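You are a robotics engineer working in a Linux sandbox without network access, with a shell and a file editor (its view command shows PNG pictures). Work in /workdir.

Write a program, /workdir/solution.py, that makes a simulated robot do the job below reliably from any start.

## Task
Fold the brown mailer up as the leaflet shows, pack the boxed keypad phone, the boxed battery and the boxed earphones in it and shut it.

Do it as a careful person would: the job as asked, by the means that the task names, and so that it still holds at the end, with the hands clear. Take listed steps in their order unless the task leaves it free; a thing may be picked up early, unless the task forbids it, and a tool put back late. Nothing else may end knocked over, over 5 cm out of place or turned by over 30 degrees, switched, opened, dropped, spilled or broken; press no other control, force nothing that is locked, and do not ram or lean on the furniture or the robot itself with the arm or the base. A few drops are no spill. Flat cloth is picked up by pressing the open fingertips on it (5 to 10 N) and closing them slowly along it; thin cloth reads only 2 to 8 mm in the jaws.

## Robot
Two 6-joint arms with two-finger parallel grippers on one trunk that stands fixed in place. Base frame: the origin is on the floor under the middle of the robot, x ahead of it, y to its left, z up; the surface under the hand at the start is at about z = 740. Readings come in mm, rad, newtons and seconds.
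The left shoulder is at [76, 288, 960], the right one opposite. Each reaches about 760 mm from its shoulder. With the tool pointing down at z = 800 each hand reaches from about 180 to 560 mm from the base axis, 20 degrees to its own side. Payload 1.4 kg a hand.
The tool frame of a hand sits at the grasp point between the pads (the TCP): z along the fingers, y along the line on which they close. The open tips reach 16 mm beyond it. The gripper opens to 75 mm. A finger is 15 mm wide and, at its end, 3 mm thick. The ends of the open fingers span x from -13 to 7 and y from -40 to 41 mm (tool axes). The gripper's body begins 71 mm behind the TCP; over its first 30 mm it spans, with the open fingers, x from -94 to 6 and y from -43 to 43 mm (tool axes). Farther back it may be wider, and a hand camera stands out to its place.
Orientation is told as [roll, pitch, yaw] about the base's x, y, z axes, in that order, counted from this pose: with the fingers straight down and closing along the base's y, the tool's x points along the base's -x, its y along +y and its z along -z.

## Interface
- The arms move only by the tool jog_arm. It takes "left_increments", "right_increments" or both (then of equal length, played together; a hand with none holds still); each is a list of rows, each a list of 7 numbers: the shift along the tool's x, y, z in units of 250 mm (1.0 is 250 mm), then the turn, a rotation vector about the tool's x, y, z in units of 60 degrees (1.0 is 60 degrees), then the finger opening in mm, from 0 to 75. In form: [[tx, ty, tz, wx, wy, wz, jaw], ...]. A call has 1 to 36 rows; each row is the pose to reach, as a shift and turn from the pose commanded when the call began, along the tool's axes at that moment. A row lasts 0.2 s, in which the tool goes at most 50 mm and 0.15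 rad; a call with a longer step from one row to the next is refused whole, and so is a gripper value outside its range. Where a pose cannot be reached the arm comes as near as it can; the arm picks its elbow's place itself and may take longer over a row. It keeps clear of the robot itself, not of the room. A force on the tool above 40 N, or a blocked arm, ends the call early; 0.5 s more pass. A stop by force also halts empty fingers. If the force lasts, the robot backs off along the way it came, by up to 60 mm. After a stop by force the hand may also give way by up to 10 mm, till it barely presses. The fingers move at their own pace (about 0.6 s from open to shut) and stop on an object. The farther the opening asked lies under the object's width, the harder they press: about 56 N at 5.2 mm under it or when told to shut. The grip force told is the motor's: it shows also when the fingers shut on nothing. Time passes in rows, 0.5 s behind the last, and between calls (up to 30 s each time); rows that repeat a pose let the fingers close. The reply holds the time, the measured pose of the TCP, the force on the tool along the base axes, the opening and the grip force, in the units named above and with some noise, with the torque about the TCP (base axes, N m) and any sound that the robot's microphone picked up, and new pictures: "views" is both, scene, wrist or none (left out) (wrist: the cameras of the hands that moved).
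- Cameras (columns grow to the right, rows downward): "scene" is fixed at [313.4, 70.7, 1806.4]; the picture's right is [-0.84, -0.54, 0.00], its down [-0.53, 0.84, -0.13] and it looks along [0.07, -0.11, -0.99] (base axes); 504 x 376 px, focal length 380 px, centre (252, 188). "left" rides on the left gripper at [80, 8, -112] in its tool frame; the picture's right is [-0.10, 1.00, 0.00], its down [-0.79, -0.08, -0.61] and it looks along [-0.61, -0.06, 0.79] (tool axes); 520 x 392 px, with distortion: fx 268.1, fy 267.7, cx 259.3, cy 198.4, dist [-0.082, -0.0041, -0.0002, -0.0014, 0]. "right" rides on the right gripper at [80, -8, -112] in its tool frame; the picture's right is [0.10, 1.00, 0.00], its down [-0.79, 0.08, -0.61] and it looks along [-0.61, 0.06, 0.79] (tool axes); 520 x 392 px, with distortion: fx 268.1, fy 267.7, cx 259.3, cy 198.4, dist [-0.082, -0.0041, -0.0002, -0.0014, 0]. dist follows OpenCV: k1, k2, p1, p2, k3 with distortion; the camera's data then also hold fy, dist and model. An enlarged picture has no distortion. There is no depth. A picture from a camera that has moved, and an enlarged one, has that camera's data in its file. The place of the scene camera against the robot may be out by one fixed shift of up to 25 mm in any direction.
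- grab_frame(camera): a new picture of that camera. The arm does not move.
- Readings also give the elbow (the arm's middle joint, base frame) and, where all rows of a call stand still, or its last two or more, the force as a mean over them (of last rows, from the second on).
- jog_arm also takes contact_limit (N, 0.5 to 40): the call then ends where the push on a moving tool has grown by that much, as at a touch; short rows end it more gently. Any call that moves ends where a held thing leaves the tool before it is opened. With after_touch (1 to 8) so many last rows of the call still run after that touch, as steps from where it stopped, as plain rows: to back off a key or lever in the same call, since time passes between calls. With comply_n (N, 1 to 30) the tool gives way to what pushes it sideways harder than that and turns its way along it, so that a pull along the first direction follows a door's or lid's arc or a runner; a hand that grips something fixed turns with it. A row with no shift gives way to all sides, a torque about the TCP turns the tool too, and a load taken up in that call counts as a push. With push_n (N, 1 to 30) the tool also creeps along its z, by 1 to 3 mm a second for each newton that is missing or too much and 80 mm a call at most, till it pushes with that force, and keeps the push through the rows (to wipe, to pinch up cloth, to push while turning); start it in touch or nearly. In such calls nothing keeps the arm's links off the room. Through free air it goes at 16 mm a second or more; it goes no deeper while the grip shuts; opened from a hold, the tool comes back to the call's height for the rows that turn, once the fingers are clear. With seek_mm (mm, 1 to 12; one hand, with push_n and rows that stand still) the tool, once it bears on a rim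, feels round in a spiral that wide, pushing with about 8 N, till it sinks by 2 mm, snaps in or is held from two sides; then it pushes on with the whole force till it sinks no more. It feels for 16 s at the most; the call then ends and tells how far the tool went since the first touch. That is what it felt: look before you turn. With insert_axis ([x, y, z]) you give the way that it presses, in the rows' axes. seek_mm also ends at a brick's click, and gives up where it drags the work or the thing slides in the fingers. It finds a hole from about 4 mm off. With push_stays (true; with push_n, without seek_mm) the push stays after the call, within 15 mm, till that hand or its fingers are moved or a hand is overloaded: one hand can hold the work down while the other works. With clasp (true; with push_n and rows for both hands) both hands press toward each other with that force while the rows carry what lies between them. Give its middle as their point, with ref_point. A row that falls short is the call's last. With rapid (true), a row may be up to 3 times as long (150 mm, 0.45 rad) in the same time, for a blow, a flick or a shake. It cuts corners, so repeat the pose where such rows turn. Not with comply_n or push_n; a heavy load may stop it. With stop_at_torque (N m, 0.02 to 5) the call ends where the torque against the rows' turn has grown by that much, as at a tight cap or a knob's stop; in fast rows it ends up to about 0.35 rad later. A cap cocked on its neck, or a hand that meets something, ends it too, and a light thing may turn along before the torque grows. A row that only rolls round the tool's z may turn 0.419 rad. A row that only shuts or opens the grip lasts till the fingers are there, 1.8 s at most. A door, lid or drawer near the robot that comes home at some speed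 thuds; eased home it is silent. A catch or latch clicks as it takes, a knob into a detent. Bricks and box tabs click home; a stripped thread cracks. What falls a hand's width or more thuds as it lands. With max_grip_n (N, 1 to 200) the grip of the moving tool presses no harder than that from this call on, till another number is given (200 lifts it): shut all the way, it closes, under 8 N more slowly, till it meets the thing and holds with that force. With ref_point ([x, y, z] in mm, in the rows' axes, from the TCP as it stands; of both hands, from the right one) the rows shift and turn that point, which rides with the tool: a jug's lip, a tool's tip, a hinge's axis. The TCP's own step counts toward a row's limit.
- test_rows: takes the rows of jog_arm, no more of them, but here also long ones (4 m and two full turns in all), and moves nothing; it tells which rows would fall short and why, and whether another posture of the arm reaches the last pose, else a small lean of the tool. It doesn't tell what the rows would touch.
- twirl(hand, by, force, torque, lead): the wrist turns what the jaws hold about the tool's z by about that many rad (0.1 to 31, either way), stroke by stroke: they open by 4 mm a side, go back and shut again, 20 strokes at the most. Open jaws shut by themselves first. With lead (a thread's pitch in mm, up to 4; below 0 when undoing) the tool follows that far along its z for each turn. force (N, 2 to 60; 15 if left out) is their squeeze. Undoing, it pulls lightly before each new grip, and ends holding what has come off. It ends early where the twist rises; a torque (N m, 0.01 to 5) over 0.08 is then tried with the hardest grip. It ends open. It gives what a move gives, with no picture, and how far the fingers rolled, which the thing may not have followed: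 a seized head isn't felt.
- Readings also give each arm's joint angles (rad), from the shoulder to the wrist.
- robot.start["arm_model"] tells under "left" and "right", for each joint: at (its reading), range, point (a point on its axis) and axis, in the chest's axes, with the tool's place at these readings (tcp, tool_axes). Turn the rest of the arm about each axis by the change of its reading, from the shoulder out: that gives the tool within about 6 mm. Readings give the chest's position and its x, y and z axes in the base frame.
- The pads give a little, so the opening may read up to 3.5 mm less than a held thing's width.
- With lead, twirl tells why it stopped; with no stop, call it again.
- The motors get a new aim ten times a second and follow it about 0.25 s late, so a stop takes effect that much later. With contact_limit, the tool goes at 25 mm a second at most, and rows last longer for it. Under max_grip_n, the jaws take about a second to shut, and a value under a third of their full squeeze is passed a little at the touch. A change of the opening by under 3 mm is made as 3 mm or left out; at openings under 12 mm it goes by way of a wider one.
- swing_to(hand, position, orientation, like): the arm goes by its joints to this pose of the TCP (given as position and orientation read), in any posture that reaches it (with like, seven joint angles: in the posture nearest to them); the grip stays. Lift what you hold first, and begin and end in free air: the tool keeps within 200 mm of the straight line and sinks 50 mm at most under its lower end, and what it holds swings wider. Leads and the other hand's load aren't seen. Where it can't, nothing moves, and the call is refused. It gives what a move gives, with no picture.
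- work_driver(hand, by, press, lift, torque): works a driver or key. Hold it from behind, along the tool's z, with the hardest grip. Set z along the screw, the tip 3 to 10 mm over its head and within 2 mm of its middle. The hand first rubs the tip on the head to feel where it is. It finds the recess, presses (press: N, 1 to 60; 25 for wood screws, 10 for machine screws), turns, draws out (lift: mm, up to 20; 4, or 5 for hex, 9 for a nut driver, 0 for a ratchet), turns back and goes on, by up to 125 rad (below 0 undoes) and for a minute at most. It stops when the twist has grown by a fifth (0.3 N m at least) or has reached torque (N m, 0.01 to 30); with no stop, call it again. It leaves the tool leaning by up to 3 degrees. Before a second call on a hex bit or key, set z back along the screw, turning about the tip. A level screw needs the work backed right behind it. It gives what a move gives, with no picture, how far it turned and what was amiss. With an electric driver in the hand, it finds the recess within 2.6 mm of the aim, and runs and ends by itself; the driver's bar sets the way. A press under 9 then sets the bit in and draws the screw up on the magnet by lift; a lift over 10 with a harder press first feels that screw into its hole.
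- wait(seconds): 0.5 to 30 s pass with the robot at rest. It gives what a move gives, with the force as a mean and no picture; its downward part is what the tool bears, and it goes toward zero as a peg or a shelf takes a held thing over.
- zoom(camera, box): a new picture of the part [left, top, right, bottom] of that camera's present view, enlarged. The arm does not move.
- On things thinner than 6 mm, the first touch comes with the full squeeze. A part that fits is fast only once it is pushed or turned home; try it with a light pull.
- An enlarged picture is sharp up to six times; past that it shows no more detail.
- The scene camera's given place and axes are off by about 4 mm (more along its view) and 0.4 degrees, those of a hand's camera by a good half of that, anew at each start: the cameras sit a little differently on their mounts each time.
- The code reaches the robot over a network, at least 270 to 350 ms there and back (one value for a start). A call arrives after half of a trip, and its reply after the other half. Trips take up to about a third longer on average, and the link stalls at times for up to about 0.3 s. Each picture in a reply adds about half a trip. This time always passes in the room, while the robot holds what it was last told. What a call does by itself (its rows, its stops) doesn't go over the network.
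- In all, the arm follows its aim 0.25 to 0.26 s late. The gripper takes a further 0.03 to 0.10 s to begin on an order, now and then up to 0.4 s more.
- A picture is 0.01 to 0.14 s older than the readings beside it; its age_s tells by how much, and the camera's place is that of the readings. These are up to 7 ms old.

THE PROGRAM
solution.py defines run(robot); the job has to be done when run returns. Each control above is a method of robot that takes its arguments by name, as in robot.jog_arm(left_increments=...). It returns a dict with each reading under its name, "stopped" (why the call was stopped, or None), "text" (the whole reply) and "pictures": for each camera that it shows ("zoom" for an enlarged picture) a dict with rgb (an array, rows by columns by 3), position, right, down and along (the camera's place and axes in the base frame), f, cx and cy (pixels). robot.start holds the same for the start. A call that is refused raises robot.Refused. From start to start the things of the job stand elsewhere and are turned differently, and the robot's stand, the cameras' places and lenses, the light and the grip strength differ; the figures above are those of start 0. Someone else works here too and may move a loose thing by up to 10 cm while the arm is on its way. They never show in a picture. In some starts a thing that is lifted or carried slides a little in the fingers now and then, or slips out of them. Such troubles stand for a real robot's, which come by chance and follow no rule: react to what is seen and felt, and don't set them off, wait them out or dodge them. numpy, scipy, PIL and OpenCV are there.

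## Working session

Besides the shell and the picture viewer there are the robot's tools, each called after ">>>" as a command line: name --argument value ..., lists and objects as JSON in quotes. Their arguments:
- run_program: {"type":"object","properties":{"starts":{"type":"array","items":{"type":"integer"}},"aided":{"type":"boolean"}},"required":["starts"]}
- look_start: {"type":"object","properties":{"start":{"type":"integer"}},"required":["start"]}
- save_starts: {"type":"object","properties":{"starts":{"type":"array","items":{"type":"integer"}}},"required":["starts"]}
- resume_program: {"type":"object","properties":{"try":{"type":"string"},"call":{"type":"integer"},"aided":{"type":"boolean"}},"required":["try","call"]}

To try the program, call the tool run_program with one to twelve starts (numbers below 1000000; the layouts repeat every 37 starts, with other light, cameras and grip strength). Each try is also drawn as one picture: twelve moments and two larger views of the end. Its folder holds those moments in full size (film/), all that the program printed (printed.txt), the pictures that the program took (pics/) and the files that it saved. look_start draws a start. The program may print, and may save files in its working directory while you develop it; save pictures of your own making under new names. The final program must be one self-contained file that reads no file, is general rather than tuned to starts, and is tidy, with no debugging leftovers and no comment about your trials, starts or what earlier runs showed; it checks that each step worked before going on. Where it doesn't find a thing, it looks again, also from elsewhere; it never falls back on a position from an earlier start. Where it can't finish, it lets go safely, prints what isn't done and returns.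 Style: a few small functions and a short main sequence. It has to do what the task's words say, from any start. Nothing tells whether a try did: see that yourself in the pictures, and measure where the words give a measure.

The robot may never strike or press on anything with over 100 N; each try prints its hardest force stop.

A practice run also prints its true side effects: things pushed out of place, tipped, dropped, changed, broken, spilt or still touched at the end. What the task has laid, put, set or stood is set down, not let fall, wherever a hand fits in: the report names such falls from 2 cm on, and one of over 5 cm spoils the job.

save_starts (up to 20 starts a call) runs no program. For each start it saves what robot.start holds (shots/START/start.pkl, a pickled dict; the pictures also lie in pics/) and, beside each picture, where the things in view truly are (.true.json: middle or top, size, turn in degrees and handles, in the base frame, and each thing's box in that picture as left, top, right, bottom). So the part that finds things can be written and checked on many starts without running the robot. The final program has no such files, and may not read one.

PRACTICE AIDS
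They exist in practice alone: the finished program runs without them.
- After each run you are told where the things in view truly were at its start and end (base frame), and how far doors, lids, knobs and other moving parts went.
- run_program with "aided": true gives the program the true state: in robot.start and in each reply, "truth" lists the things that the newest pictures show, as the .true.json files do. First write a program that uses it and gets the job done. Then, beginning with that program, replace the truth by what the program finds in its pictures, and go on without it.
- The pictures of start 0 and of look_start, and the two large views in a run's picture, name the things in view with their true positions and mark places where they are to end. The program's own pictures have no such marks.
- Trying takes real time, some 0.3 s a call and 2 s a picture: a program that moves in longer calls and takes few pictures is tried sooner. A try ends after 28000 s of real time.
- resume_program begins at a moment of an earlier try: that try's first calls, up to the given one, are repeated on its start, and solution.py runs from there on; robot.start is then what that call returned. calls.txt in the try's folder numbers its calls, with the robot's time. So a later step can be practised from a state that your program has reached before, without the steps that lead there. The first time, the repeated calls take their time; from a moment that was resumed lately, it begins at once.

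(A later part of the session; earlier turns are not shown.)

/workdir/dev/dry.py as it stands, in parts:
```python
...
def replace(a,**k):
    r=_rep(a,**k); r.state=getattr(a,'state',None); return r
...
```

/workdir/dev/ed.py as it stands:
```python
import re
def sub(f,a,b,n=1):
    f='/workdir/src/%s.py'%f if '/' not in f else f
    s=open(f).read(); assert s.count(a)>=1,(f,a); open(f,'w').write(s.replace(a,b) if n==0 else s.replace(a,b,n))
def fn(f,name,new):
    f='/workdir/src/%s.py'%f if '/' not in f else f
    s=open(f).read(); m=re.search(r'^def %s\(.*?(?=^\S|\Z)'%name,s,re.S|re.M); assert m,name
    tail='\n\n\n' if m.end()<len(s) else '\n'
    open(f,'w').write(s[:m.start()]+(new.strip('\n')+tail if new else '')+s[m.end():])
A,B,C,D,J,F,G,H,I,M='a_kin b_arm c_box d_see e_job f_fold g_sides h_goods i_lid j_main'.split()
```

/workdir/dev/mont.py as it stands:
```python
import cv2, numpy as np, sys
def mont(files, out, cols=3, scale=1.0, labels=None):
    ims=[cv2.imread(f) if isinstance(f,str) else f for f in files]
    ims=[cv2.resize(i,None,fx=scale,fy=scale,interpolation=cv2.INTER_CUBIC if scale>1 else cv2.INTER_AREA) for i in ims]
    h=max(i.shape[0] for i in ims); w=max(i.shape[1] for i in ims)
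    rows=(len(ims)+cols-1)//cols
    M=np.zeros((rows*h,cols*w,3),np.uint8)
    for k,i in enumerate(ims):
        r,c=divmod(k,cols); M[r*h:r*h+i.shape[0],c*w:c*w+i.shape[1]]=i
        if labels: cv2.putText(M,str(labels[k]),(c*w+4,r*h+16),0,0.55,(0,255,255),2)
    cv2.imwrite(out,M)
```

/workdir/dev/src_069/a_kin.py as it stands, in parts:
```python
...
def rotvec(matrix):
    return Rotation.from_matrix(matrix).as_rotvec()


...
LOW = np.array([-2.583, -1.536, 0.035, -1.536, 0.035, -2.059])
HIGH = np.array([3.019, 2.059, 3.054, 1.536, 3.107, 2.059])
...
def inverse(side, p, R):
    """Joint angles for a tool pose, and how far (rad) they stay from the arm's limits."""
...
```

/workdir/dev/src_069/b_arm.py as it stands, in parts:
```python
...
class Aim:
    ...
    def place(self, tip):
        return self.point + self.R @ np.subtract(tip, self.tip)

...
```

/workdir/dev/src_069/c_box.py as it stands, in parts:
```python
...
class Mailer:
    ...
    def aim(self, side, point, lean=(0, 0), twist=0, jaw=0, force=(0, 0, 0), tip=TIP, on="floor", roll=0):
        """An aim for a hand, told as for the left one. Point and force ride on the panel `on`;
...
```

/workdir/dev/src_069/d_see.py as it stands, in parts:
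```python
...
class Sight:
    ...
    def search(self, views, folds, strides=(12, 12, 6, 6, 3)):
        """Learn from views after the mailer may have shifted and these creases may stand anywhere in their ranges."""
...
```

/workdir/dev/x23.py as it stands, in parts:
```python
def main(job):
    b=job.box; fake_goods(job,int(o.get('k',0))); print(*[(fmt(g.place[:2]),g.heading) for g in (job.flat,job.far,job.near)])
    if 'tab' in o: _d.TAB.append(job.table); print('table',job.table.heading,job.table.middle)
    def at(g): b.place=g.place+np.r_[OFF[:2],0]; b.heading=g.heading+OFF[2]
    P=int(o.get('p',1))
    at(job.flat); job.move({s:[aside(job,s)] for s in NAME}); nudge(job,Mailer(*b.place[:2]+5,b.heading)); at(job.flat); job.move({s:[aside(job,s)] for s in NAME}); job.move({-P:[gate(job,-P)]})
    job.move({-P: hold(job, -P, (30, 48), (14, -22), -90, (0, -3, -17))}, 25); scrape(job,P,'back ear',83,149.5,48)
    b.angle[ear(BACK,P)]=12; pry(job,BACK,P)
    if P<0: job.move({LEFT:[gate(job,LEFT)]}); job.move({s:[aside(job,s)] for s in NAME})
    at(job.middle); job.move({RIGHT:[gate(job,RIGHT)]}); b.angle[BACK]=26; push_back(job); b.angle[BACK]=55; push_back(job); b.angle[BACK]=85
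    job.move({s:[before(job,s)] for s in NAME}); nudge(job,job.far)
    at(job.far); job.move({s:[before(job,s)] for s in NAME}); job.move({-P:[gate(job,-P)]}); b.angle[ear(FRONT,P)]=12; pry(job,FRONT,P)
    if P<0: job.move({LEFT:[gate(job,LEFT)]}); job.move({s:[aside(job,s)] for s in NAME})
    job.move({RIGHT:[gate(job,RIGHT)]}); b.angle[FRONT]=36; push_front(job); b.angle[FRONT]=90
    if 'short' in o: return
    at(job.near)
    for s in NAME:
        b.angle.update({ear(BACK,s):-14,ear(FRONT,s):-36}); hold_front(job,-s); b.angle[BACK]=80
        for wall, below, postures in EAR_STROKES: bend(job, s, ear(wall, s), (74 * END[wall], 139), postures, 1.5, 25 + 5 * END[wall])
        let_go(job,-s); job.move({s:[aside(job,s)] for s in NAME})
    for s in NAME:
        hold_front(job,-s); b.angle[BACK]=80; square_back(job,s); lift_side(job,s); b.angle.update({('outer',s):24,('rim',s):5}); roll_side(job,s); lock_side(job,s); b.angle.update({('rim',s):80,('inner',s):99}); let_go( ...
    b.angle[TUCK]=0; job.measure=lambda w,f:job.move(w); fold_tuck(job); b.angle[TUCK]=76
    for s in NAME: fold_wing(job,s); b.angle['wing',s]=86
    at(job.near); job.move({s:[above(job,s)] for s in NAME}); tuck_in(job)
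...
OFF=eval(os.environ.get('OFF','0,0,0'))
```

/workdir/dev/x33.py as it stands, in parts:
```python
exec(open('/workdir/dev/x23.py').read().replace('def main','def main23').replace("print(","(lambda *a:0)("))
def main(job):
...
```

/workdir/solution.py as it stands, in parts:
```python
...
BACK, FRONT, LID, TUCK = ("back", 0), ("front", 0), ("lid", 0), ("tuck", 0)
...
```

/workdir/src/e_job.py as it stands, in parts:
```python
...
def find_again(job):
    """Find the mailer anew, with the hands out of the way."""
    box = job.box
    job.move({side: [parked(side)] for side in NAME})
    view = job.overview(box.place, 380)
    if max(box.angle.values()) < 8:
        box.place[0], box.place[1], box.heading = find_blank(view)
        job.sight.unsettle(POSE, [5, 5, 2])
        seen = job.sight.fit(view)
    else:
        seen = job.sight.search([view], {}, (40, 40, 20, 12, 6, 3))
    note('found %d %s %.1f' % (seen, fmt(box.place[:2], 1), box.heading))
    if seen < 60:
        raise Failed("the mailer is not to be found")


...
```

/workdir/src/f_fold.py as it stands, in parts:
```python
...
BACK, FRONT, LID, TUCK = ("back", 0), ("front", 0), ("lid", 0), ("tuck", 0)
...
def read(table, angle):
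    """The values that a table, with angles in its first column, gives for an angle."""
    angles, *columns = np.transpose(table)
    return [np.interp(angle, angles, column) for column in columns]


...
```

```bash
cd /workdir/dev; cat > /tmp/e.py <<'E'
from ed import *
sub(J,'''job.sight.search([view], {}, (40, 40, 20, 12, 6, 3))''','''job.sight.search([view], {LID: (-10, 92)} if box.angle[LID] > 25 else {}, (40, 40, 20, 12, 6, 3))''')
E
PYTHONPATH=. python /tmp/e.py; grep -n "within_reach\|joints_for" dry.py; cat > x34.py <<'E'
exec(open('/workdir/dev/x23.py').read().replace('def main','def main23').replace("print(","(lambda *a:0)("))
import sys as _s
def main(job):
    global OFF
    _d.clearance=lambda *a:{}
    REC={}
    wr=_d.within_reach
    def spy(side,aim):
        out=wr(side,aim); t=np.degrees(np.linalg.norm(rotvec(out.R@aim.R.T)))
        q,m=inverse(side,aim.place((0,0,0)),aim.R)
        if m<0.07:
            f=_s._getframe(); names=[]
            while f: names.append((f.f_code.co_name,f.f_lineno)); f=f.f_back
            i=[n for n,_ in names].index('main23'); k='%s:%d%s'%(*names[max(i-1,0)],'lr'[side<0])
            j=int(np.argmin(np.minimum(q-LOW,HIGH-q))); why='q%d'%(j+1) if min((q-LOW)[j],(HIGH-q)[j])<=m+1e-6 else 'far'
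            if out is aim: t=99
            REC[k]=max(REC.get(k,(0,)),(round(t),why))
        return out
    _d.within_reach=spy
    main23(job)
    print(*['%s=%d%s'%(k,*v) for k,v in REC.items() if v[0]>4])
    arms.out.clear()
E
cd ..; for k in 0 23 25 27; do (./dry x34 k=$k tab=1 2>&1 | tail -3 | sed "s/^/$k: /") & done; wait
```

```text
36:                A={k:legs[k][0].toward(legs[k][1],t) if k in legs else s[k].aim for k in NAME}; A0=A; A={k:within_reach(k,A[k]) for k in A}; TL={k:max(TL[k],(np.degrees(np.linalg.norm(rotvec(A[k].R@A0[k].R.T))),n)) for k in ways}; Q={k:q_cmd(k,A[k]) for k in NAME}; QT={k:q_true(k,A[k])[0] for k in NAME}
23: move:21r=10q4 nudge:191r=8q4 bend:236r=12q6 square_back:29r=6far fold_tuck:33l=6far fold_tuck:34l=8far fold_wing:46r=6q4
23: rows 2128 aims 892
25: move:21r=8q4 nudge:191r=6q4 scrape:94l=12far scrape:95l=12far scrape:97l=14far scrape:98l=14far push_back:174l=12far push_back:176l=12far bend:236r=20q6 bend:237r=14q6 bend:239r=6q6 bend:240r=8q6 square_back:29r=14far square_back:30r=14far square_back:31r=8far square_back:32r=10far lift_side:16r=8far fold_tuck:27r=8q4 fold_tuck:28r=6q4 fold_tuck:33l=14far fold_tuck:34l=14far fold_tuck:35r=8q4 fold_wing:46r=14far tuck_in:67r=10far tuck_in:71l=12far tuck_in:72l=8far tuck_in:76l=6far tuck_in:81r=10far
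25: rows 2098 aims 892
0: 
0: rows 2077 aims 880
27: move:21r=10q4 nudge:191r=8q4 bend:236r=14q6 bend:237r=8q6 square_back:29r=8far square_back:30r=8far square_back:32r=6far fold_tuck:33l=8far fold_tuck:34l=10far fold_wing:46r=8far tuck_in:67r=6far tuck_in:71l=6far tuck_in:81r=6far
27: rows 2119 aims 892
```

```bash
cd /workdir; ./mk full; cp solution.py dev/solution_070.py; rm -rf dev/src_070; cp -r src dev/src_070; python -c "import ast;ast.parse(open('solution.py').read())"; diff dev/solution_069.py dev/solution_070.py
```

```text
746,748c746,751
<     def measure(self, ways, folds):
<         """Find the mailer, and the angles of these creases within their ranges, from the ends of the ways."""
<         if self.sight.search(self.views(ways), folds) < 40:
---
>     def measure(self, ways, folds, least=40):
>         """Find the mailer, and the angles of these creases within their ranges, from the ends of the ways.
>         At `least` so many points of its edges have to be seen."""
>         views, believed = self.views(ways), self.sight.gather()
>         if self.sight.search(views, folds) < least:
>             self.sight.adopt(believed)
857c860
<         seen = job.sight.search([view], {}, (40, 40, 20, 12, 6, 3))
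---
>         seen = job.sight.search([view], {LID: (-10, 92)} if box.angle[LID] > 25 else {}, (40, 40, 20, 12, 6, 3))
1008c1011
<     low = 0 if box.angle[ear(wall, side)] > 6 else -8
---
>     low = 0 if box.angle[ear(wall, side)] > 6 else -12
1050c1053
<         return (hold(job, RIGHT, (0, 190), (0, -36), -90, (1, -3, -17), 66) if peak > 130 else
---
>         return (hold(job, RIGHT, (0, 190), (11, -34), -72, (1, -3, -17), 66) if peak > 130 else
1523c1526,1527
< TUCK_STROKE = [(-25, 15, -42, -30), (10, 10, -42, -28), (45, 10, -40, -30), (90, 20, -30, -40), (142, 30, -28, -60)]
---
> TUCK_STROKE = [(-25, 15, -42, -30), (10, 10, -42, -28), (45, 10, -40, -30), (66, 15, -35, -35),
>                (90, 20, -30, -40), (142, 30, -28, -60)]
1534c1538,1539
<     """One hand pinches the lid and presses the box down by it; the other bends the tuck flap over."""
---
>     """One hand pinches the lid and presses the box down by it; the other bends the tuck flap over.
>     The fresh crease is stiff and gives suddenly, so a short stroke breaks it first."""
1545a1551,1553
>     rest = job.box.angle[TUCK]
>     if rest < 40:
>         bend(job, LEFT, TUCK, (278, 5), TUCK_STROKE[:4], 3.5); note('broken', RIGHT)
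1549c1557
<     return job.box.angle[TUCK] > (62 if reached else 76)
---
>     return job.box.angle[TUCK] > 62 and (reached or rest > 62)
1577c1585
<     lid, tuck = job.box.angle[LID], job.box.angle[TUCK]
---
>     lid, tuck = job.box.angle[LID], np.clip(job.box.angle[TUCK], 55, 85)
1598c1606
<     survey(job, {LID: (-10, 92), TUCK: (40, 110)}, above)
---
>     survey(job, {LID: (-10, 92), TUCK: (55, 95)}, above)
1603c1611
<     survey(job, {LID: (10, 92), TUCK: (40, 110)})
---
>     job.measure({side: [aside(job, side)] for side in NAME}, {LID: (10, 92), TUCK: (40, 110)}, 200)
```

```bash
cd /workdir/dev; cat > /tmp/e.py <<'E'
from ed import *
sub(I,'''    rest = job.box.angle[TUCK]
''','''    rest = job.box.angle[TUCK]
    job.box.angle[TUCK] = min(rest, 50)
''')
E
PYTHONPATH=. python /tmp/e.py; cd ..; ./mk full; cp solution.py dev/solution_070.py; rm -rf dev/src_070; cp -r src dev/src_070; ./dry x23 k=0 2>&1 | tail -22 | cut -c1-200
```

```text
lock_side:104 r.fing-iR=-13@0
lock_side:105 r.tip-iR=-7@0
let_go:82 l.tip-fro=-10@0
fold_tuck:28 r.fing-wR=-14@2
bend:236 l.tip-tuc=-6@1
bend:237 l.tip-tuc=-13@0
bend:239 l.tip-tuc=-13@0
bend:236 l m0.17[0:far+0]
fold_tuck:36 r.tip-lid=-10@0 r.fing-wR=-22@0
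hold_front:69 r.tip-fro=-5@3
hold_front:75 r.tip-fro=-5@0
bend:237 l.tip-wL=-7@0
let_go:82 r.tip-fro=-7@0
hold_front:69 l.tip-fro=-8@3
hold_front:75 l.tip-fro=-8@0
bend:236 r wide418@0
bend:237 r.tip-wR=-7@0
let_go:82 l.tip-fro=-7@0
tuck_in:69 r.body-bac=1@0 r.body-lid=0@0 r.body-beR=2@0 r.body-oR=3@0 r.body-wR=2@0
tuck_in:70 r dq0.16 r.body-bac=1@0 r.body-lid=1@0 r.body-beR=3@0 r.body-oR=3@0 r.body-wR=3@0
tuck_in:82 r.body-bac=3@0 r.body-lid=4@0 r.body-beR=5@0 r.body-oR=5@0 r.body-wR=6@0
rows 2077 aims 880
```

>>> run_program --starts '[60,62,64,78,87,89,90,102,104,106,109,110]' --aided true

```text
start 60: the program ran to its end; ended at 625 s after 334 calls; force stops 0; side effects: none; picture: runs/070_start60/film.png
truly, at the start (base frame, mm): brown mailer middle [359.0, -262.0, 741.0], turned -81.0 degrees; boxed keypad phone middle [713.0, -169.0, 749.0], turned -18.0 degrees; brown mailer inside top [363.0, -262.0, 743.0], turned -81.0 degrees; boxed battery middle [143.0, -497.0, 748.0], turned -4.0 degrees; boxed earphones middle [306.0, -545.0, 748.0], turned -2.0 degrees; brown mailer left inner wall middle [329.0, -65.0, 741.0], turned to -0.0 degrees (shut 90.0, open 0.0); brown mailer left wall top middle [334.0, -99.0, 741.0], turned to -0.0 degrees (shut 90.0, open 0.0); brown mailer left outer wall middle [339.0, -134.0, 741.0], turned to -0.0 degrees (shut 90.0, open 0.0); brown mailer left front ear middle [253.0, -156.0, 741.0], turned to -0.0 degrees (shut 90.0, open 0.0); brown mailer right front ear middle [289.0, -396.0, 741.0], turned to -0.0 degrees (shut 90.0, open 0.0); brown mailer left back ear middle [429.0, -129.0, 741.0], turned to 0.0 degrees (shut 90.0, open 0.0); brown mailer right inner wall middle [389.0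, -459.0, 741.0], turned to 0.0 degrees (shut 90.0, open 0.0); brown mailer right wall top middle [384.0, -425.0, 741.0], turned to 0.0 degrees (shut 90.0, open 0.0); brown mailer front wall middle [270.0, -276.0, 741.0], turned to 0.0 degrees (shut 90.0, open 0.0); brown mailer right outer wall middle [379.0, -391.0, 741.0], turned to -0.0 degrees (shut 90.0, open 0.0); brown mailer left lid wing middle [520.0, -126.0, 741.0], turned to 0.0 degrees (shut 90.0, open 0.0)
truly, at the end (base frame, mm): brown mailer middle [512.0, -60.0, 741.0], turned -104.0 degrees; boxed keypad phone middle [622.0, -406.0, 749.0], turned 45.0 degrees; brown mailer inside top [516.0, -61.0, 743.0], turned -104.0 degrees; boxed battery middle [143.0, -497.0, 748.0], turned -4.0 degrees; boxed earphones middle [306.0, -545.0, 748.0], turned -2.0 degrees; brown mailer right front ear middle [413.0, -160.0, 769.0], turned to 0.5 degrees (shut 90.0, open 0.0); brown mailer right inner wall middle [464.0, -253.0, 742.0], turned to 0.1 degrees (shut 90.0, open 0.0); brown mailer right wall top middle [472.0, -220.0, 742.0], turned to -0.1 degrees (shut 90.0, open 0.0); brown mailer right outer wall middle [481.0, -186.0, 742.0], turned to 0.2 degrees (shut 90.0, open 0.0); brown mailer right lid wing middle [558.0, -185.0, 862.0], turned to 1.1 degrees (shut 90.0, open 0.0); brown mailer right back ear middle [554.0, -193.0, 770.0], turned to -21.4 degrees (shut 90.0, open 0.0); brown mailer left front ear middle [474.0, 74.0, 770.0], turned to 6.2 degrees (shut 90.0, open 0.0); brown mailer front wall middle [442.0, -42.0, 770.0], turned to 64.5 degrees (shut 90.0, open 0.0); brown mailer left inner wall middle [561.0, 133.0, 742.0], turned to -0.0 degrees (shut 90.0, open 0.0); brown mailer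 lid middle [585.0, -78.0, 861.0], turned to 0.2 degrees (shut 90.0, open 0.0); brown mailer left wall top middle [552.0, 100.0, 742.0], turned to 1.2 degrees (shut 90.0, open 0.0)
truly, parts that move: brown mailer left inner wall turns from 90 (shut) to 0 (open) degrees: -0 at the start, -0 to -0 on the way, -0 at the end; brown mailer left wall top turns from 90 (shut) to 0 (open) degrees: -0 at the start, -0 to 1.9 on the way, 1.2 at the end; brown mailer left outer wall turns from 90 (shut) to 0 (open) degrees: -0 at the start, -6.5 to -0 on the way, 0 at the end; brown mailer left front ear turns from 90 (shut) to 0 (open) degrees: -0 at the start, -0 to 21.4 on the way, 6.2 at the end; brown mailer right front ear turns from 90 (shut) to 0 (open) degrees: -0 at the start, -0 to 2 on the way, 0.5 at the end; brown mailer left back ear turns from 90 (shut) to 0 (open) degrees: 0 at the start, -40.7 to 34.1 on the way, -21.3 at the end; brown mailer right inner wall turns from 90 (shut) to 0 (open) degrees: 0 at the start, 0 to 0.3 on the way, 0.1 at the end; brown mailer right wall top turns from 90 (shut) to 0 (open) degrees: 0 at the start, -0.3 to 0 on the way, -0.1 at the end
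Trouble: an arm met something unforeseen
Trouble: the mailer is not to be found
Trouble: the mailer is not to be found
Trouble: the mailer is not to be found
Trouble: the mailer is not to be found
Trouble: the mailer is not to be found
FAILED raising the front wall 334

start 62: the program ran to its end; ended at 829 s after 389 calls; force stops 0; side effects: none; picture: runs/070_start62/film.png
truly, at the start (base frame, mm): brown mailer middle [378.0, -311.0, 741.0], turned -159.0 degrees; boxed keypad phone middle [667.0, -74.0, 749.0], turned -38.0 degrees; brown mailer inside top [379.0, -315.0, 743.0], turned -159.0 degrees; boxed battery middle [143.0, -520.0, 748.0], turned -139.0 degrees; boxed earphones middle [254.0, -584.0, 748.0], turned -12.0 degrees; brown mailer right outer wall middle [257.0, -358.0, 741.0], turned to -0.0 degrees (shut 90.0, open 0.0); brown mailer right back ear middle [298.0, -438.0, 741.0], turned to 0.0 degrees (shut 90.0, open 0.0); brown mailer right wall top middle [224.0, -371.0, 741.0], turned to 0.0 degrees (shut 90.0, open 0.0); brown mailer right inner wall middle [192.0, -384.0, 741.0], turned to 0.0 degrees (shut 90.0, open 0.0); brown mailer front wall middle [345.0, -227.0, 741.0], turned to 0.0 degrees (shut 90.0, open 0.0); brown mailer right front ear middle [233.0, -272.0, 741.0], turned to -0.0 degrees (shut 90.0, open 0.0); brown mailer back wall middle [411.0, -395.0, 741.0], turned to -0.0 degrees (shut 90.0, open 0.0); brown mailer right lid wing middle [341.0, -519.0, 741.0], turned to 0.0 degrees (shut 90.0, open 0.0); brown mailer left front ear middle [458.0, -184.0, 741.0], turned to -0.0 degrees (shut 90.0, open 0.0); brown mailer lid middle [443.0, -478.0, 741.0], turned to -0.0 degrees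 (shut 90.0, open 0.0); brown mailer left back ear middle [523.0, -350.0, 741.0], turned to 0.0 degrees (shut 90.0, open 0.0)
truly, at the end (base frame, mm): brown mailer middle [467.0, -167.0, 741.0], turned -85.0 degrees; boxed keypad phone middle [438.0, -663.0, 749.0], turned 0.0 degrees; brown mailer inside top [471.0, -166.0, 743.0], turned -85.0 degrees; boxed battery middle [143.0, -520.0, 748.0], turned -139.0 degrees; boxed earphones middle [254.0, -584.0, 748.0], turned -12.0 degrees; brown mailer right front ear middle [388.0, -295.0, 742.0], turned to 0.0 degrees (shut 90.0, open 0.0); brown mailer front wall middle [377.0, -174.0, 742.0], turned to 0.5 degrees (shut 90.0, open 0.0); brown mailer right outer wall middle [478.0, -296.0, 742.0], turned to 0.1 degrees (shut 90.0, open 0.0); brown mailer right wall top middle [481.0, -331.0, 742.0], turned to -0.2 degrees (shut 90.0, open 0.0); brown mailer right inner wall middle [483.0, -365.0, 742.0], turned to 0.1 degrees (shut 90.0, open 0.0); brown mailer right back ear middle [556.0, -280.0, 765.0], turned to 13.9 degrees (shut 90.0, open 0.0); brown mailer left front ear middle [368.0, -53.0, 742.0], turned to 0.1 degrees (shut 90.0, open 0.0); brown mailer back wall middle [551.0, -160.0, 761.0], turned to 38.0 degrees (shut 90.0, open 0.0); brown mailer right lid wing middle [630.0, -264.0, 816.0], turned to 0.1 degrees (shut 90.0, open 0.0); brown mailer left outer wall middle [456.0, -37.0, 742.0], turned to 0.0 degrees (shut 90.0, open 0.0); brown mailer left inner wall middle [451.0, 32.0, 741.0], turned to -0.0 degrees (shut 90.0, open 0.0)
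truly, parts that move: brown mailer right outer wall turns from 90 (shut) to 0 (open) degrees: -0 at the start, -0 to 0.3 on the way, 0.1 at the end; brown mailer right back ear turns from 90 (shut) to 0 (open) degrees: 0 at the start, 0 to 32.2 on the way, 13.9 at the end; brown mailer right wall top turns from 90 (shut) to 0 (open) degrees: 0 at the start, -0.2 to 0 on the way, -0.2 at the end; brown mailer right inner wall turns from 90 (shut) to 0 (open) degrees: 0 at the start, 0 to 0.3 on the way, 0.1 at the end; brown mailer front wall turns from 90 (shut) to 0 (open) degrees: 0 at the start, 0 to 0.5 on the way, 0.5 at the end; brown mailer right front ear turns from 90 (shut) to 0 (open) degrees: -0 at the start, -0 to 0.1 on the way, 0 at the end; brown mailer back wall turns from 90 (shut) to 0 (open) degrees: -0 at the start, -0.1 to 93.1 on the way, 38 at the end; brown mailer right lid wing turns from 90 (shut) to 0 (open) degrees: 0 at the start, 0 to 0.2 on the way, 0.1 at the end
FAILED raising the back wall 389

start 64: the program ran to its end; ended at 827 s after 396 calls; force stops 2, the hardest at 40 N; side effects: none; picture: runs/070_start64/film.png
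truly, at the start (base frame, mm): brown mailer middle [437.0, -188.0, 741.0], turned 178.0 degrees; boxed keypad phone middle [625.0, -26.0, 749.0], turned 44.0 degrees; brown mailer inside top [437.0, -192.0, 743.0], turned 178.0 degrees; boxed battery middle [224.0, -463.0, 748.0], turned 67.0 degrees; boxed earphones middle [226.0, -310.0, 748.0], turned 147.0 degrees; brown mailer right lid wing middle [322.0, -365.0, 741.0], turned to 0.0 degrees (shut 90.0, open 0.0); brown mailer right front ear middle [319.0, -95.0, 741.0], turned to -0.0 degrees (shut 90.0, open 0.0); brown mailer right back ear middle [313.0, -273.0, 741.0], turned to 0.0 degrees (shut 90.0, open 0.0); brown mailer right wall top middle [272.0, -183.0, 741.0], turned to 0.0 degrees (shut 90.0, open 0.0); brown mailer right outer wall middle [307.0, -184.0, 741.0], turned to -0.0 degrees (shut 90.0, open 0.0); brown mailer right inner wall middle [238.0, -182.0, 741.0], turned to 0.0 degrees (shut 90.0, open 0.0); brown mailer front wall middle [440.0, -97.0, 741.0], turned to 0.0 degrees (shut 90.0, open 0.0); brown mailer lid middle [432.0, -367.0, 741.0], turned to -0.0 degrees (shut 90.0, open 0.0); brown mailer tuck flap middle [430.0, -452.0, 741.0], turned to -0.0 degrees (shut 90.0, open 0.0); brown mailer back wall middle [435.0, -278.0, 741.0], turned to -0.0 degrees (shut 90.0, open 0.0); brown mailer left lid wing middle [542.0, -371.0, 741.0], turned to 0.0 degrees (shut 90.0, open 0.0)
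truly, at the end (base frame, mm): brown mailer middle [555.0, -85.0, 741.0], turned -118.0 degrees; boxed keypad phone middle [378.0, -644.0, 749.0], turned 0.0 degrees; brown mailer inside top [559.0, -86.0, 743.0], turned -118.0 degrees; boxed battery middle [224.0, -463.0, 748.0], turned 67.0 degrees; boxed earphones middle [315.0, -527.0, 748.0], turned 180.0 degrees; brown mailer right inner wall middle [463.0, -261.0, 742.0], turned to 0.0 degrees (shut 90.0, open 0.0); brown mailer right front ear middle [439.0, -159.0, 771.0], turned to 19.9 degrees (shut 90.0, open 0.0); brown mailer right wall top middle [479.0, -231.0, 742.0], turned to -0.0 degrees (shut 90.0, open 0.0); brown mailer right outer wall middle [495.0, -200.0, 742.0], turned to 0.0 degrees (shut 90.0, open 0.0); brown mailer right lid wing middle [575.0, -220.0, 861.0], turned to 1.1 degrees (shut 90.0, open 0.0); brown mailer right back ear middle [564.0, -224.0, 770.0], turned to -18.2 degrees (shut 90.0, open 0.0); brown mailer front wall middle [487.0, -49.0, 767.0], turned to 55.3 degrees (shut 90.0, open 0.0); brown mailer lid middle [627.0, -122.0, 860.0], turned to -0.1 degrees (shut 90.0, open 0.0); brown mailer left front ear middle [553.0, 48.0, 775.0], turned to 36.1 degrees (shut 90.0, open 0.0); brown mailer tuck flap middle [640.0, -129.0, 944.0], turned to 0.2 degrees (shut 90.0, open 0.0); brown mailer back wall middle [613.0, -115.0, 773.0], turned to 79.7 degrees (shut 90.0, open 0.0)
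truly, parts that move: brown mailer right lid wing turns from 90 (shut) to 0 (open) degrees: 0 at the start, -9.4 to 2.8 on the way, 1.1 at the end; brown mailer right front ear turns from 90 (shut) to 0 (open) degrees: -0 at the start, -0 to 44.1 on the way, 19.9 at the end; brown mailer right back ear turns from 90 (shut) to 0 (open) degrees: 0 at the start, -38 to 0.2 on the way, -18.2 at the end; brown mailer right wall top turns from 90 (shut) to 0 (open) degrees: 0 at the start, -0.4 to 0 on the way, -0 at the end; brown mailer right outer wall turns from 90 (shut) to 0 (open) degrees: -0 at the start, -0.5 to 1 on the way, 0 at the end; brown mailer right inner wall turns from 90 (shut) to 0 (open) degrees: 0 at the start, 0 to 0.5 on the way, 0 at the end; brown mailer front wall turns from 90 (shut) to 0 (open) degrees: 0 at the start, 0 to 95.4 on the way, 55.3 at the end; brown mailer lid turns from 90 (shut) to 0 (open) degrees: -0 at the start, -4.5 to 6.9 on the way, -0.1 at the end
Trouble: the mailer is not where it was
Trouble: an arm met something unforeseen
Trouble: an arm met something unforeseen
Trouble: an arm met something unforeseen
Trouble: an arm met something unforeseen
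Trouble: an arm met something unforeseen
FAILED raising the front wall 396

start 78: the program ran to its end; ended at 1407 s after 688 calls; force stops 0; side effects: none; picture: runs/070_start78/film.png
truly, at the start (base frame, mm): brown mailer middle [405.0, 55.0, 741.0], turned 123.0 degrees; boxed keypad phone middle [386.0, 368.0, 749.0], turned -7.0 degrees; brown mailer inside top [401.0, 52.0, 743.0], turned 123.0 degrees; boxed battery middle [284.0, -298.0, 748.0], turned -64.0 degrees; boxed earphones middle [416.0, -293.0, 748.0], turned 92.0 degrees; brown mailer right outer wall middle [334.0, 164.0, 741.0], turned to -0.0 degrees (shut 90.0, open 0.0); brown mailer right back ear middle [264.0, 108.0, 741.0], turned to 0.0 degrees (shut 90.0, open 0.0); brown mailer right wall top middle [315.0, 193.0, 741.0], turned to 0.0 degrees (shut 90.0, open 0.0); brown mailer right inner wall middle [297.0, 222.0, 741.0], turned to 0.0 degrees (shut 90.0, open 0.0); brown mailer right front ear middle [414.0, 205.0, 741.0], turned to -0.0 degrees (shut 90.0, open 0.0); brown mailer left lid wing middle [313.0, -136.0, 741.0], turned to 0.0 degrees (shut 90.0, open 0.0); brown mailer right lid wing middle [193.0, 50.0, 741.0], turned to 0.0 degrees (shut 90.0, open 0.0); brown mailer back wall middle [329.0, 5.0, 741.0], turned to -0.0 degrees (shut 90.0, open 0.0); brown mailer left back ear middle [396.0, -96.0, 741.0], turned to 0.0 degrees (shut 90.0, open 0.0); brown mailer lid middle [254.0, -43.0, 741.0], turned to -0.0 degrees (shut 90.0, open 0.0); brown mailer tuck flap middle [182.0, -89.0, 741.0], turned to -0.0 degrees (shut 90.0, open 0.0)
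truly, at the end (base frame, mm): brown mailer middle [403.0, 19.0, 741.0], turned -91.0 degrees; boxed keypad phone middle [414.0, 22.0, 752.0], turned -91.0 degrees; brown mailer inside top [407.0, 19.0, 743.0], turned -91.0 degrees; boxed battery middle [398.0, 48.0, 770.0], turned -1.0 degrees; boxed earphones middle [401.0, -18.0, 770.0], turned 179.0 degrees; brown mailer right wall top middle [400.0, -76.0, 804.0], turned to 92.1 degrees (shut 90.0, open 0.0); brown mailer left wall top middle [405.0, 114.0, 804.0], turned to 90.8 degrees (shut 90.0, open 0.0); brown mailer left outer wall middle [405.0, 117.0, 773.0], turned to 89.6 degrees (shut 90.0, open 0.0); brown mailer right outer wall middle [400.0, -80.0, 773.0], turned to 89.6 degrees (shut 90.0, open 0.0); brown mailer left front ear middle [372.0, 115.0, 772.0], turned to 89.5 degrees (shut 90.0, open 0.0); brown mailer left lid wing middle [405.0, 106.0, 779.0], turned to 89.0 degrees (shut 90.0, open 0.0); brown mailer right lid wing middle [401.0, -68.0, 779.0], turned to 89.0 degrees (shut 90.0, open 0.0); brown mailer left inner wall middle [405.0, 110.0, 773.0], turned to 88.6 degrees (shut 90.0, open 0.0); brown mailer right inner wall middle [400.0, -72.0, 773.0], turned to 87.2 degrees (shut 90.0, open 0.0); brown mailer right back ear middle [432.0, -77.0, 771.0], turned to 89.5 degrees (shut 90.0, open 0.0); brown mailer right front ear middle [367.0, -75.0, 772.0], turned to 89.5 degrees (shut 90.0, open 0.0)
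truly, parts that move: brown mailer right outer wall turns from 90 (shut) to 0 (open) degrees: -0 at the start, -0.3 to 90.4 on the way, 89.6 at the end; brown mailer right back ear turns from 90 (shut) to 0 (open) degrees: 0 at the start, -52.3 to 156.4 on the way, 89.5 at the end; brown mailer right wall top turns from 90 (shut) to 0 (open) degrees: 0 at the start, -0.3 to 99.6 on the way, 92.1 at the end; brown mailer right inner wall turns from 90 (shut) to 0 (open) degrees: 0 at the start, 0 to 105.9 on the way, 87.2 at the end; brown mailer right front ear turns from 90 (shut) to 0 (open) degrees: -0 at the start, -69.3 to 154.5 on the way, 89.5 at the end; brown mailer left lid wing turns from 90 (shut) to 0 (open) degrees: 0 at the start, 0 to 160.7 on the way, 89 at the end; brown mailer right lid wing turns from 90 (shut) to 0 (open) degrees: 0 at the start, -2.9 to 167 on the way, 89 at the end; brown mailer back wall turns from 90 (shut) to 0 (open) degrees: -0 at the start, -0 to 155.6 on the way, 91.2 at the end
DONE

start 87: the program ran to its end; ended at 1515 s after 760 calls; force stops 0; side effects: none; picture: runs/070_start87/film.png
truly, at the start (base frame, mm): brown mailer middle [306.0, -64.0, 741.0], turned -70.0 degrees; boxed keypad phone middle [477.0, 375.0, 749.0], turned 84.0 degrees; brown mailer inside top [310.0, -63.0, 743.0], turned -70.0 degrees; boxed battery middle [546.0, -321.0, 748.0], turned -58.0 degrees; boxed earphones middle [544.0, -226.0, 748.0], turned 91.0 degrees; brown mailer right wall top middle [363.0, -219.0, 741.0], turned to 0.0 degrees (shut 90.0, open 0.0); brown mailer right outer wall middle [351.0, -186.0, 741.0], turned to -0.0 degrees (shut 90.0, open 0.0); brown mailer left back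 ear middle [348.0, 80.0, 741.0], turned to 0.0 degrees (shut 90.0, open 0.0); brown mailer right inner wall middle [374.0, -251.0, 741.0], turned to 0.0 degrees (shut 90.0, open 0.0); brown mailer right back ear middle [431.0, -147.0, 741.0], turned to 0.0 degrees (shut 90.0, open 0.0); brown mailer left wall top middle [249.0, 91.0, 741.0], turned to 0.0 degrees (shut 90.0, open 0.0); brown mailer left inner wall middle [237.0, 123.0, 741.0], turned to 0.0 degrees (shut 90.0, open 0.0); brown mailer left outer wall middle [261.0, 58.0, 741.0], turned to -0.0 degrees (shut 90.0, open 0.0); brown mailer left lid wing middle [437.0, 102.0, 741.0], turned to 0.0 degrees (shut 90.0, open 0.0); brown mailer right front ear middle [264.0, -208.0, 741.0], turned to -0.0 degrees (shut 90.0, open 0.0); brown mailer right lid wing middle [513.0, -106.0, 741.0], turned to 0.0 degrees (shut 90.0, open 0.0)
truly, at the end (base frame, mm): brown mailer middle [433.0, 0.0, 741.0], turned -89.0 degrees; boxed keypad phone middle [443.0, 1.0, 752.0], turned -89.0 degrees; brown mailer inside top [437.0, 0.0, 743.0], turned -89.0 degrees; boxed battery middle [451.0, -341.0, 748.0], turned -53.0 degrees; boxed earphones middle [456.0, -353.0, 764.0], turned 0.0 degrees; brown mailer left wall top middle [432.0, 95.0, 805.0], turned to 88.6 degrees (shut 90.0, open 0.0); brown mailer right wall top middle [434.0, -96.0, 804.0], turned to 93.4 degrees (shut 90.0, open 0.0); brown mailer left lid wing middle [491.0, 110.0, 863.0], turned to 1.1 degrees (shut 90.0, open 0.0); brown mailer right lid wing middle [493.0, -110.0, 863.0], turned to 1.2 degrees (shut 90.0, open 0.0); brown mailer left outer wall middle [432.0, 98.0, 773.0], turned to 89.6 degrees (shut 90.0, open 0.0); brown mailer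 right outer wall middle [434.0, -99.0, 773.0], turned to 89.6 degrees (shut 90.0, open 0.0); brown mailer left inner wall middle [432.0, 91.0, 774.0], turned to 90.8 degrees (shut 90.0, open 0.0); brown mailer right inner wall middle [434.0, -92.0, 773.0], turned to 86.0 degrees (shut 90.0, open 0.0); brown mailer front wall middle [373.0, -1.0, 773.0], turned to 89.4 degrees (shut 90.0, open 0.0); brown mailer tuck flap middle [493.0, 0.0, 947.0], turned to -0.0 degrees (shut 90.0, open 0.0); brown mailer lid middle [492.0, 0.0, 862.0], turned to 0.2 degrees (shut 90.0, open 0.0)
truly, parts that move: brown mailer right wall top turns from 90 (shut) to 0 (open) degrees: 0 at the start, -0.3 to 98.7 on the way, 93.4 at the end; brown mailer right outer wall turns from 90 (shut) to 0 (open) degrees: -0 at the start, -0.1 to 90.4 on the way, 89.6 at the end; brown mailer left back ear turns from 90 (shut) to 0 (open) degrees: 0 at the start, -41.6 to 153.8 on the way, 89.5 at the end; brown mailer right inner wall turns from 90 (shut) to 0 (open) degrees: 0 at the start, -1.5 to 99 on the way, 86 at the end; brown mailer right back ear turns from 90 (shut) to 0 (open) degrees: 0 at the start, -41.6 to 153.7 on the way, 89.5 at the end; brown mailer left wall top turns from 90 (shut) to 0 (open) degrees: 0 at the start, -0.1 to 98.8 on the way, 88.6 at the end; brown mailer left inner wall turns from 90 (shut) to 0 (open) degrees: 0 at the start, 0 to 106.9 on the way, 90.8 at the end; brown mailer left outer wall turns from 90 (shut) to 0 (open) degrees: -0 at the start, -7.4 to 90.4 on the way, 89.6 at the end
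Trouble: the side flap does not come off the table
Trouble: the battery is not to be found
Trouble: the battery is not to be found
Trouble: the battery is not to be found
Trouble: the battery is not to be found
Trouble: the battery is not to be found
Trouble: the battery is not to be found
Trouble: the battery is not to be found
Trouble: the battery is not to be found
FAILED packing the battery 760

start 89: the program ran to its end; ended at 1382 s after 668 calls; force stops 0; side effects: none; picture: runs/070_start89/film.png
truly, at the start (base frame, mm): brown mailer middle [433.0, -40.0, 741.0], turned 125.0 degrees; boxed keypad phone middle [298.0, 322.0, 749.0], turned -100.0 degrees; brown mailer inside top [430.0, -43.0, 743.0], turned 125.0 degrees; boxed battery middle [301.0, -325.0, 748.0], turned 114.0 degrees; boxed earphones middle [445.0, -323.0, 748.0], turned 171.0 degrees; brown mailer right back ear middle [290.0, 7.0, 741.0], turned to 0.0 degrees (shut 90.0, open 0.0); brown mailer right wall top middle [338.0, 95.0, 741.0], turned to 0.0 degrees (shut 90.0, open 0.0); brown mailer right inner wall middle [318.0, 123.0, 741.0], turned to 0.0 degrees (shut 90.0, open 0.0); brown mailer right outer wall middle [358.0, 66.0, 741.0], turned to -0.0 degrees (shut 90.0, open 0.0); brown mailer right lid wing middle [222.0, -54.0, 741.0], turned to 0.0 degrees (shut 90.0, open 0.0); brown mailer lid middle [286.0, -144.0, 741.0], turned to -0.0 degrees (shut 90.0, open 0.0); brown mailer back wall middle [359.0, -92.0, 741.0], turned to -0.0 degrees (shut 90.0, open 0.0); brown mailer right front ear middle [436.0, 110.0, 741.0], turned to -0.0 degrees (shut 90.0, open 0.0); brown mailer tuck flap middle [217.0, -193.0, 741.0], turned to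 -0.0 degrees (shut 90.0, open 0.0); brown mailer left lid wing middle [349.0, -234.0, 741.0], turned to 0.0 degrees (shut 90.0, open 0.0); brown mailer left back ear middle [430.0, -191.0, 741.0], turned to 0.0 degrees (shut 90.0, open 0.0)
truly, at the end (base frame, mm): brown mailer middle [406.0, 13.0, 741.0], turned -91.0 degrees; boxed keypad phone middle [419.0, 23.0, 752.0], turned 89.0 degrees; brown mailer inside top [410.0, 13.0, 743.0], turned -91.0 degrees; brown mailer left wall top middle [408.0, 108.0, 804.0], turned to 92.6 degrees (shut 90.0, open 0.0); brown mailer right wall top middle [403.0, -82.0, 804.0], turned to 92.9 degrees (shut 90.0, open 0.0); brown mailer left outer wall middle [408.0, 112.0, 773.0], turned to 89.6 degrees (shut 90.0, open 0.0); brown mailer right outer wall middle [403.0, -85.0, 773.0], turned to 89.6 degrees (shut 90.0, open 0.0); brown mailer left lid wing middle [408.0, 100.0, 779.0], turned to 89.0 degrees (shut 90.0, open 0.0); brown mailer left inner wall middle [408.0, 104.0, 773.0], turned to 86.8 degrees (shut 90.0, open 0.0); brown mailer right lid wing middle [404.0, -74.0, 779.0], turned to 89.0 degrees (shut 90.0, open 0.0); brown mailer right inner wall middle [403.0, -78.0, 773.0], turned to 86.4 degrees (shut 90.0, open 0.0); brown mailer lid middle [406.0, 13.0, 802.0], turned to 91.2 degrees (shut 90.0, open 0.0); brown mailer tuck flap middle [349.0, 15.0, 772.0], turned to 88.4 degrees (shut 90.0, open 0.0); brown mailer front wall middle [346.0, 15.0, 773.0], turned to 89.2 degrees (shut 90.0, open 0.0); brown mailer back wall middle [464.0, 12.0, 773.0], turned to 91.1 degrees (shut 90.0, open 0.0); mailer leaflet middle [795.0, -56.0, 873.0], turned -87.0 degrees
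truly, parts that move: brown mailer right back ear turns from 90 (shut) to 0 (open) degrees: 0 at the start, -33.3 to 152.3 on the way, 89.5 at the end; brown mailer right wall top turns from 90 (shut) to 0 (open) degrees: 0 at the start, -0.3 to 99.5 on the way, 92.9 at the end; brown mailer right inner wall turns from 90 (shut) to 0 (open) degrees: 0 at the start, 0 to 108 on the way, 86.4 at the end; brown mailer right outer wall turns from 90 (shut) to 0 (open) degrees: -0 at the start, -0.1 to 90.4 on the way, 89.6 at the end; brown mailer right lid wing turns from 90 (shut) to 0 (open) degrees: 0 at the start, -2.4 to 162.7 on the way, 89 at the end; brown mailer lid turns from 90 (shut) to 0 (open) degrees: -0 at the start, -4.8 to 91.2 on the way, 91.2 at the end; brown mailer back wall turns from 90 (shut) to 0 (open) degrees: -0 at the start, -0 to 150 on the way, 91.1 at the end; brown mailer right front ear turns from 90 (shut) to 0 (open) degrees: -0 at the start, -69.6 to 154.4 on the way, 89.5 at the end
DONE

start 90: the program ran to its end; ended at 1914 s after 806 calls; force stops 0; side effects: none; picture: runs/070_start90/film.png
truly, at the start (base frame, mm): brown mailer middle [372.0, 76.0, 741.0], turned -68.0 degrees; boxed keypad phone middle [452.0, 376.0, 749.0], turned -105.0 degrees; brown mailer inside top [376.0, 78.0, 743.0], turned -68.0 degrees; boxed battery middle [343.0, -290.0, 748.0], turned -64.0 degrees; boxed earphones middle [459.0, -213.0, 748.0], turned 16.0 degrees; brown mailer left outer wall middle [324.0, 197.0, 741.0], turned to -0.0 degrees (shut 90.0, open 0.0); brown mailer left wall top middle [311.0, 230.0, 741.0], turned to 0.0 degrees (shut 90.0, open 0.0); brown mailer left back ear middle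 [410.0, 222.0, 741.0], turned to 0.0 degrees (shut 90.0, open 0.0); brown mailer left inner wall middle [298.0, 261.0, 741.0], turned to 0.0 degrees (shut 90.0, open 0.0); brown mailer left front ear middle [245.0, 156.0, 741.0], turned to -0.0 degrees (shut 90.0, open 0.0); brown mailer back wall middle [457.0, 110.0, 741.0], turned to -0.0 degrees (shut 90.0, open 0.0); brown mailer front wall middle [289.0, 43.0, 741.0], turned to 0.0 degrees (shut 90.0, open 0.0); brown mailer left lid wing middle [499.0, 246.0, 741.0], turned to 0.0 degrees (shut 90.0, open 0.0); brown mailer right front ear middle [335.0, -69.0, 741.0], turned to -0.0 degrees (shut 90.0, open 0.0); brown mailer lid middle [539.0, 143.0, 741.0], turned to -0.0 degrees (shut 90.0, open 0.0); brown mailer right inner wall middle [446.0, -108.0, 741.0], turned to 0.0 degrees (shut 90.0, open 0.0)
truly, at the end (base frame, mm): brown mailer middle [415.0, -2.0, 741.0], turned -91.0 degrees; boxed keypad phone middle [446.0, 397.0, 749.0], turned -179.0 degrees; brown mailer inside top [419.0, -2.0, 743.0], turned -91.0 degrees; boxed battery middle [353.0, -332.0, 748.0], turned 0.0 degrees; boxed earphones middle [451.0, -332.0, 748.0], turned 0.0 degrees; brown mailer right inner wall middle [412.0, -198.0, 761.0], turned to -0.4 degrees (shut 90.0, open 0.0); brown mailer right wall top middle [412.0, -166.0, 749.0], turned to 16.5 degrees (shut 90.0, open 0.0); brown mailer right front ear middle [381.0, -100.0, 771.0], turned to 80.3 degrees (shut 90.0, open 0.0); brown mailer right lid wing middle [473.0, -113.0, 863.0], turned to 1.2 degrees (shut 90.0, open 0.0); brown mailer right outer wall middle [413.0, -131.0, 744.0], turned to 5.4 degrees (shut 90.0, open 0.0); brown mailer left wall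 top middle [417.0, 94.0, 805.0], turned to 85.7 degrees (shut 90.0, open 0.0); brown mailer left lid wing middle [477.0, 108.0, 863.0], turned to 0.6 degrees (shut 90.0, open 0.0); brown mailer left outer wall middle [417.0, 97.0, 773.0], turned to 89.6 degrees (shut 90.0, open 0.0); brown mailer left inner wall middle [417.0, 90.0, 774.0], turned to 93.7 degrees (shut 90.0, open 0.0); brown mailer right back ear middle [447.0, -102.0, 772.0], turned to 79.7 degrees (shut 90.0, open 0.0); brown mailer front wall middle [357.0, -1.0, 773.0], turned to 90.8 degrees (shut 90.0, open 0.0)
truly, parts that move: brown mailer left outer wall turns from 90 (shut) to 0 (open) degrees: -0 at the start, -5.2 to 90.4 on the way, 89.6 at the end; brown mailer left wall top turns from 90 (shut) to 0 (open) degrees: 0 at the start, -0.1 to 98.1 on the way, 85.7 at the end; brown mailer left back ear turns from 90 (shut) to 0 (open) degrees: 0 at the start, -33 to 152.2 on the way, 89.5 at the end; brown mailer left inner wall turns from 90 (shut) to 0 (open) degrees: 0 at the start, 0 to 110.5 on the way, 93.7 at the end; brown mailer left front ear turns from 90 (shut) to 0 (open) degrees: -0 at the start, -74.2 to 155.2 on the way, 89.5 at the end; brown mailer back wall turns from 90 (shut) to 0 (open) degrees: -0 at the start, -0 to 150 on the way, 88.9 at the end; brown mailer front wall turns from 90 (shut) to 0 (open) degrees: 0 at the start, 0 to 159.9 on the way, 90.8 at the end; brown mailer left lid wing turns from 90 (shut) to 0 (open) degrees: 0 at the start, 0 to 13.1 on the way, 0.6 at the end
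Trouble: the side flap does not come off the table
Trouble: the side flap does not come off the table
Trouble: the side flap does not come off the table
Trouble: the side flap does not come off the table
Trouble: the side flap does not come off the table
Trouble: the side flap does not come off the table
Trouble: the side flap does not come off the table
Trouble: the side flap does not come off the table
FAILED folding the right wall 806

start 102: the program ran to its end; ended at 661 s after 284 calls; force stops 8, the hardest at 40 N; side effects: none; picture: runs/070_start102/film.png
truly, at the start (base frame, mm): brown mailer middle [398.0, 51.0, 741.0], turned -19.0 degrees; boxed keypad phone middle [482.0, 450.0, 749.0], turned -29.0 degrees; brown mailer inside top [399.0, 55.0, 743.0], turned -19.0 degrees; boxed battery middle [350.0, -181.0, 748.0], turned 91.0 degrees; boxed earphones middle [423.0, -315.0, 748.0], turned 9.0 degrees; brown mailer left back ear middle [312.0, 175.0, 741.0], turned to 0.0 degrees (shut 90.0, open 0.0); brown mailer left lid wing middle [352.0, 257.0, 741.0], turned to 0.0 degrees (shut 90.0, open 0.0); brown mailer back wall middle [427.0, 137.0, 741.0], turned to -0.0 degrees (shut 90.0, open 0.0); brown mailer lid middle [456.0, 221.0, 741.0], turned to -0.0 degrees (shut 90.0, open 0.0); brown mailer left outer wall middle [275.0, 93.0, 741.0], turned to -0.0 degrees (shut 90.0, open 0.0); brown mailer left wall top middle [242.0, 104.0, 741.0], turned to -0.0 degrees (shut 90.0, open 0.0); brown mailer left inner wall middle [209.0, 115.0, 741.0], turned to -0.0 degrees (shut 90.0, open 0.0); brown mailer tuck flap middle [483.0, 301.0, 741.0], turned to -0.0 degrees (shut 90.0, open 0.0); brown mailer left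 front ear middle [254.0, 6.0, 741.0], turned to -0.0 degrees (shut 90.0, open 0.0); brown mailer right back ear middle [541.0, 96.0, 741.0], turned to 0.0 degrees (shut 90.0, open 0.0); brown mailer right lid wing middle [560.0, 186.0, 741.0], turned to 0.0 degrees (shut 90.0, open 0.0)
truly, at the end (base frame, mm): brown mailer middle [473.0, 23.0, 741.0], turned -93.0 degrees; boxed keypad phone middle [482.0, 450.0, 749.0], turned -29.0 degrees; brown mailer inside top [477.0, 23.0, 743.0], turned -93.0 degrees; boxed battery middle [527.0, -299.0, 748.0], turned 0.0 degrees; boxed earphones middle [423.0, -315.0, 748.0], turned 9.0 degrees; brown mailer left front ear middle [395.0, 148.0, 759.0], turned to 8.7 degrees (shut 90.0, open 0.0); brown mailer left inner wall middle [484.0, 222.0, 742.0], turned to 0.2 degrees (shut 90.0, open 0.0); brown mailer right inner wall middle [462.0, -176.0, 742.0], turned to 0.2 degrees (shut 90.0, open 0.0); brown mailer right front ear middle [380.0, -93.0, 756.0], turned to 1.0 degrees (shut 90.0, open 0.0); brown mailer left wall top middle [482.0, 187.0, 742.0], turned to -0.0 degrees (shut 90.0, open 0.0); brown mailer right wall top middle [464.0, -142.0, 742.0], turned to -0.2 degrees (shut 90.0, open 0.0); brown mailer left outer wall middle [480.0, 153.0, 742.0], turned to 0.0 degrees (shut 90.0, open 0.0); brown mailer right outer wall middle [465.0, -107.0, 742.0], turned to 0.4 degrees (shut 90.0, open 0.0); brown mailer left lid wing middle [551.0, 129.0, 862.0], turned to 1.2 degrees (shut 90.0, open 0.0); brown mailer right lid wing middle [539.0, -91.0, 862.0], turned to 1.3 degrees (shut 90.0, open 0.0); brown mailer front wall middle [386.0, 28.0, 756.0], turned to 26.9 degrees (shut 90.0, open 0.0)
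truly, parts that move: brown mailer left back ear turns from 90 (shut) to 0 (open) degrees: 0 at the start, -36.6 to 31.6 on the way, -17.8 at the end; brown mailer left lid wing turns from 90 (shut) to 0 (open) degrees: 0 at the start, -0.2 to 12.8 on the way, 1.2 at the end; brown mailer back wall turns from 90 (shut) to 0 (open) degrees: -0 at the start, -0 to 151 on the way, 83.4 at the end; brown mailer lid turns from 90 (shut) to 0 (open) degrees: -0 at the start, -0.4 to 7.8 on the way, 0.4 at the end; brown mailer left outer wall turns from 90 (shut) to 0 (open) degrees: -0 at the start, -5.3 to 0.1 on the way, 0 at the end; brown mailer left wall top turns from 90 (shut) to 0 (open) degrees: -0 at the start, -0.3 to 3.7 on the way, -0 at the end; brown mailer left inner wall turns from 90 (shut) to 0 (open) degrees: -0 at the start, -0 to 1.1 on the way, 0.2 at the end; brown mailer tuck flap turns from 90 (shut) to 0 (open) degrees: -0 at the start, -0 to -0 on the way, -0 at the end
Trouble: an arm met something unforeseen
Trouble: an arm met something unforeseen
Trouble: an arm met something unforeseen
Trouble: an arm met something unforeseen
Trouble: an arm met something unforeseen
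Trouble: an arm met something unforeseen
Trouble: an arm met something unforeseen
Trouble: an arm met something unforeseen
FAILED raising the front wall 284

start 104: the program ran to its end; ended at 1350 s after 687 calls; force stops 0; side effects: none; picture: runs/070_start104/film.png
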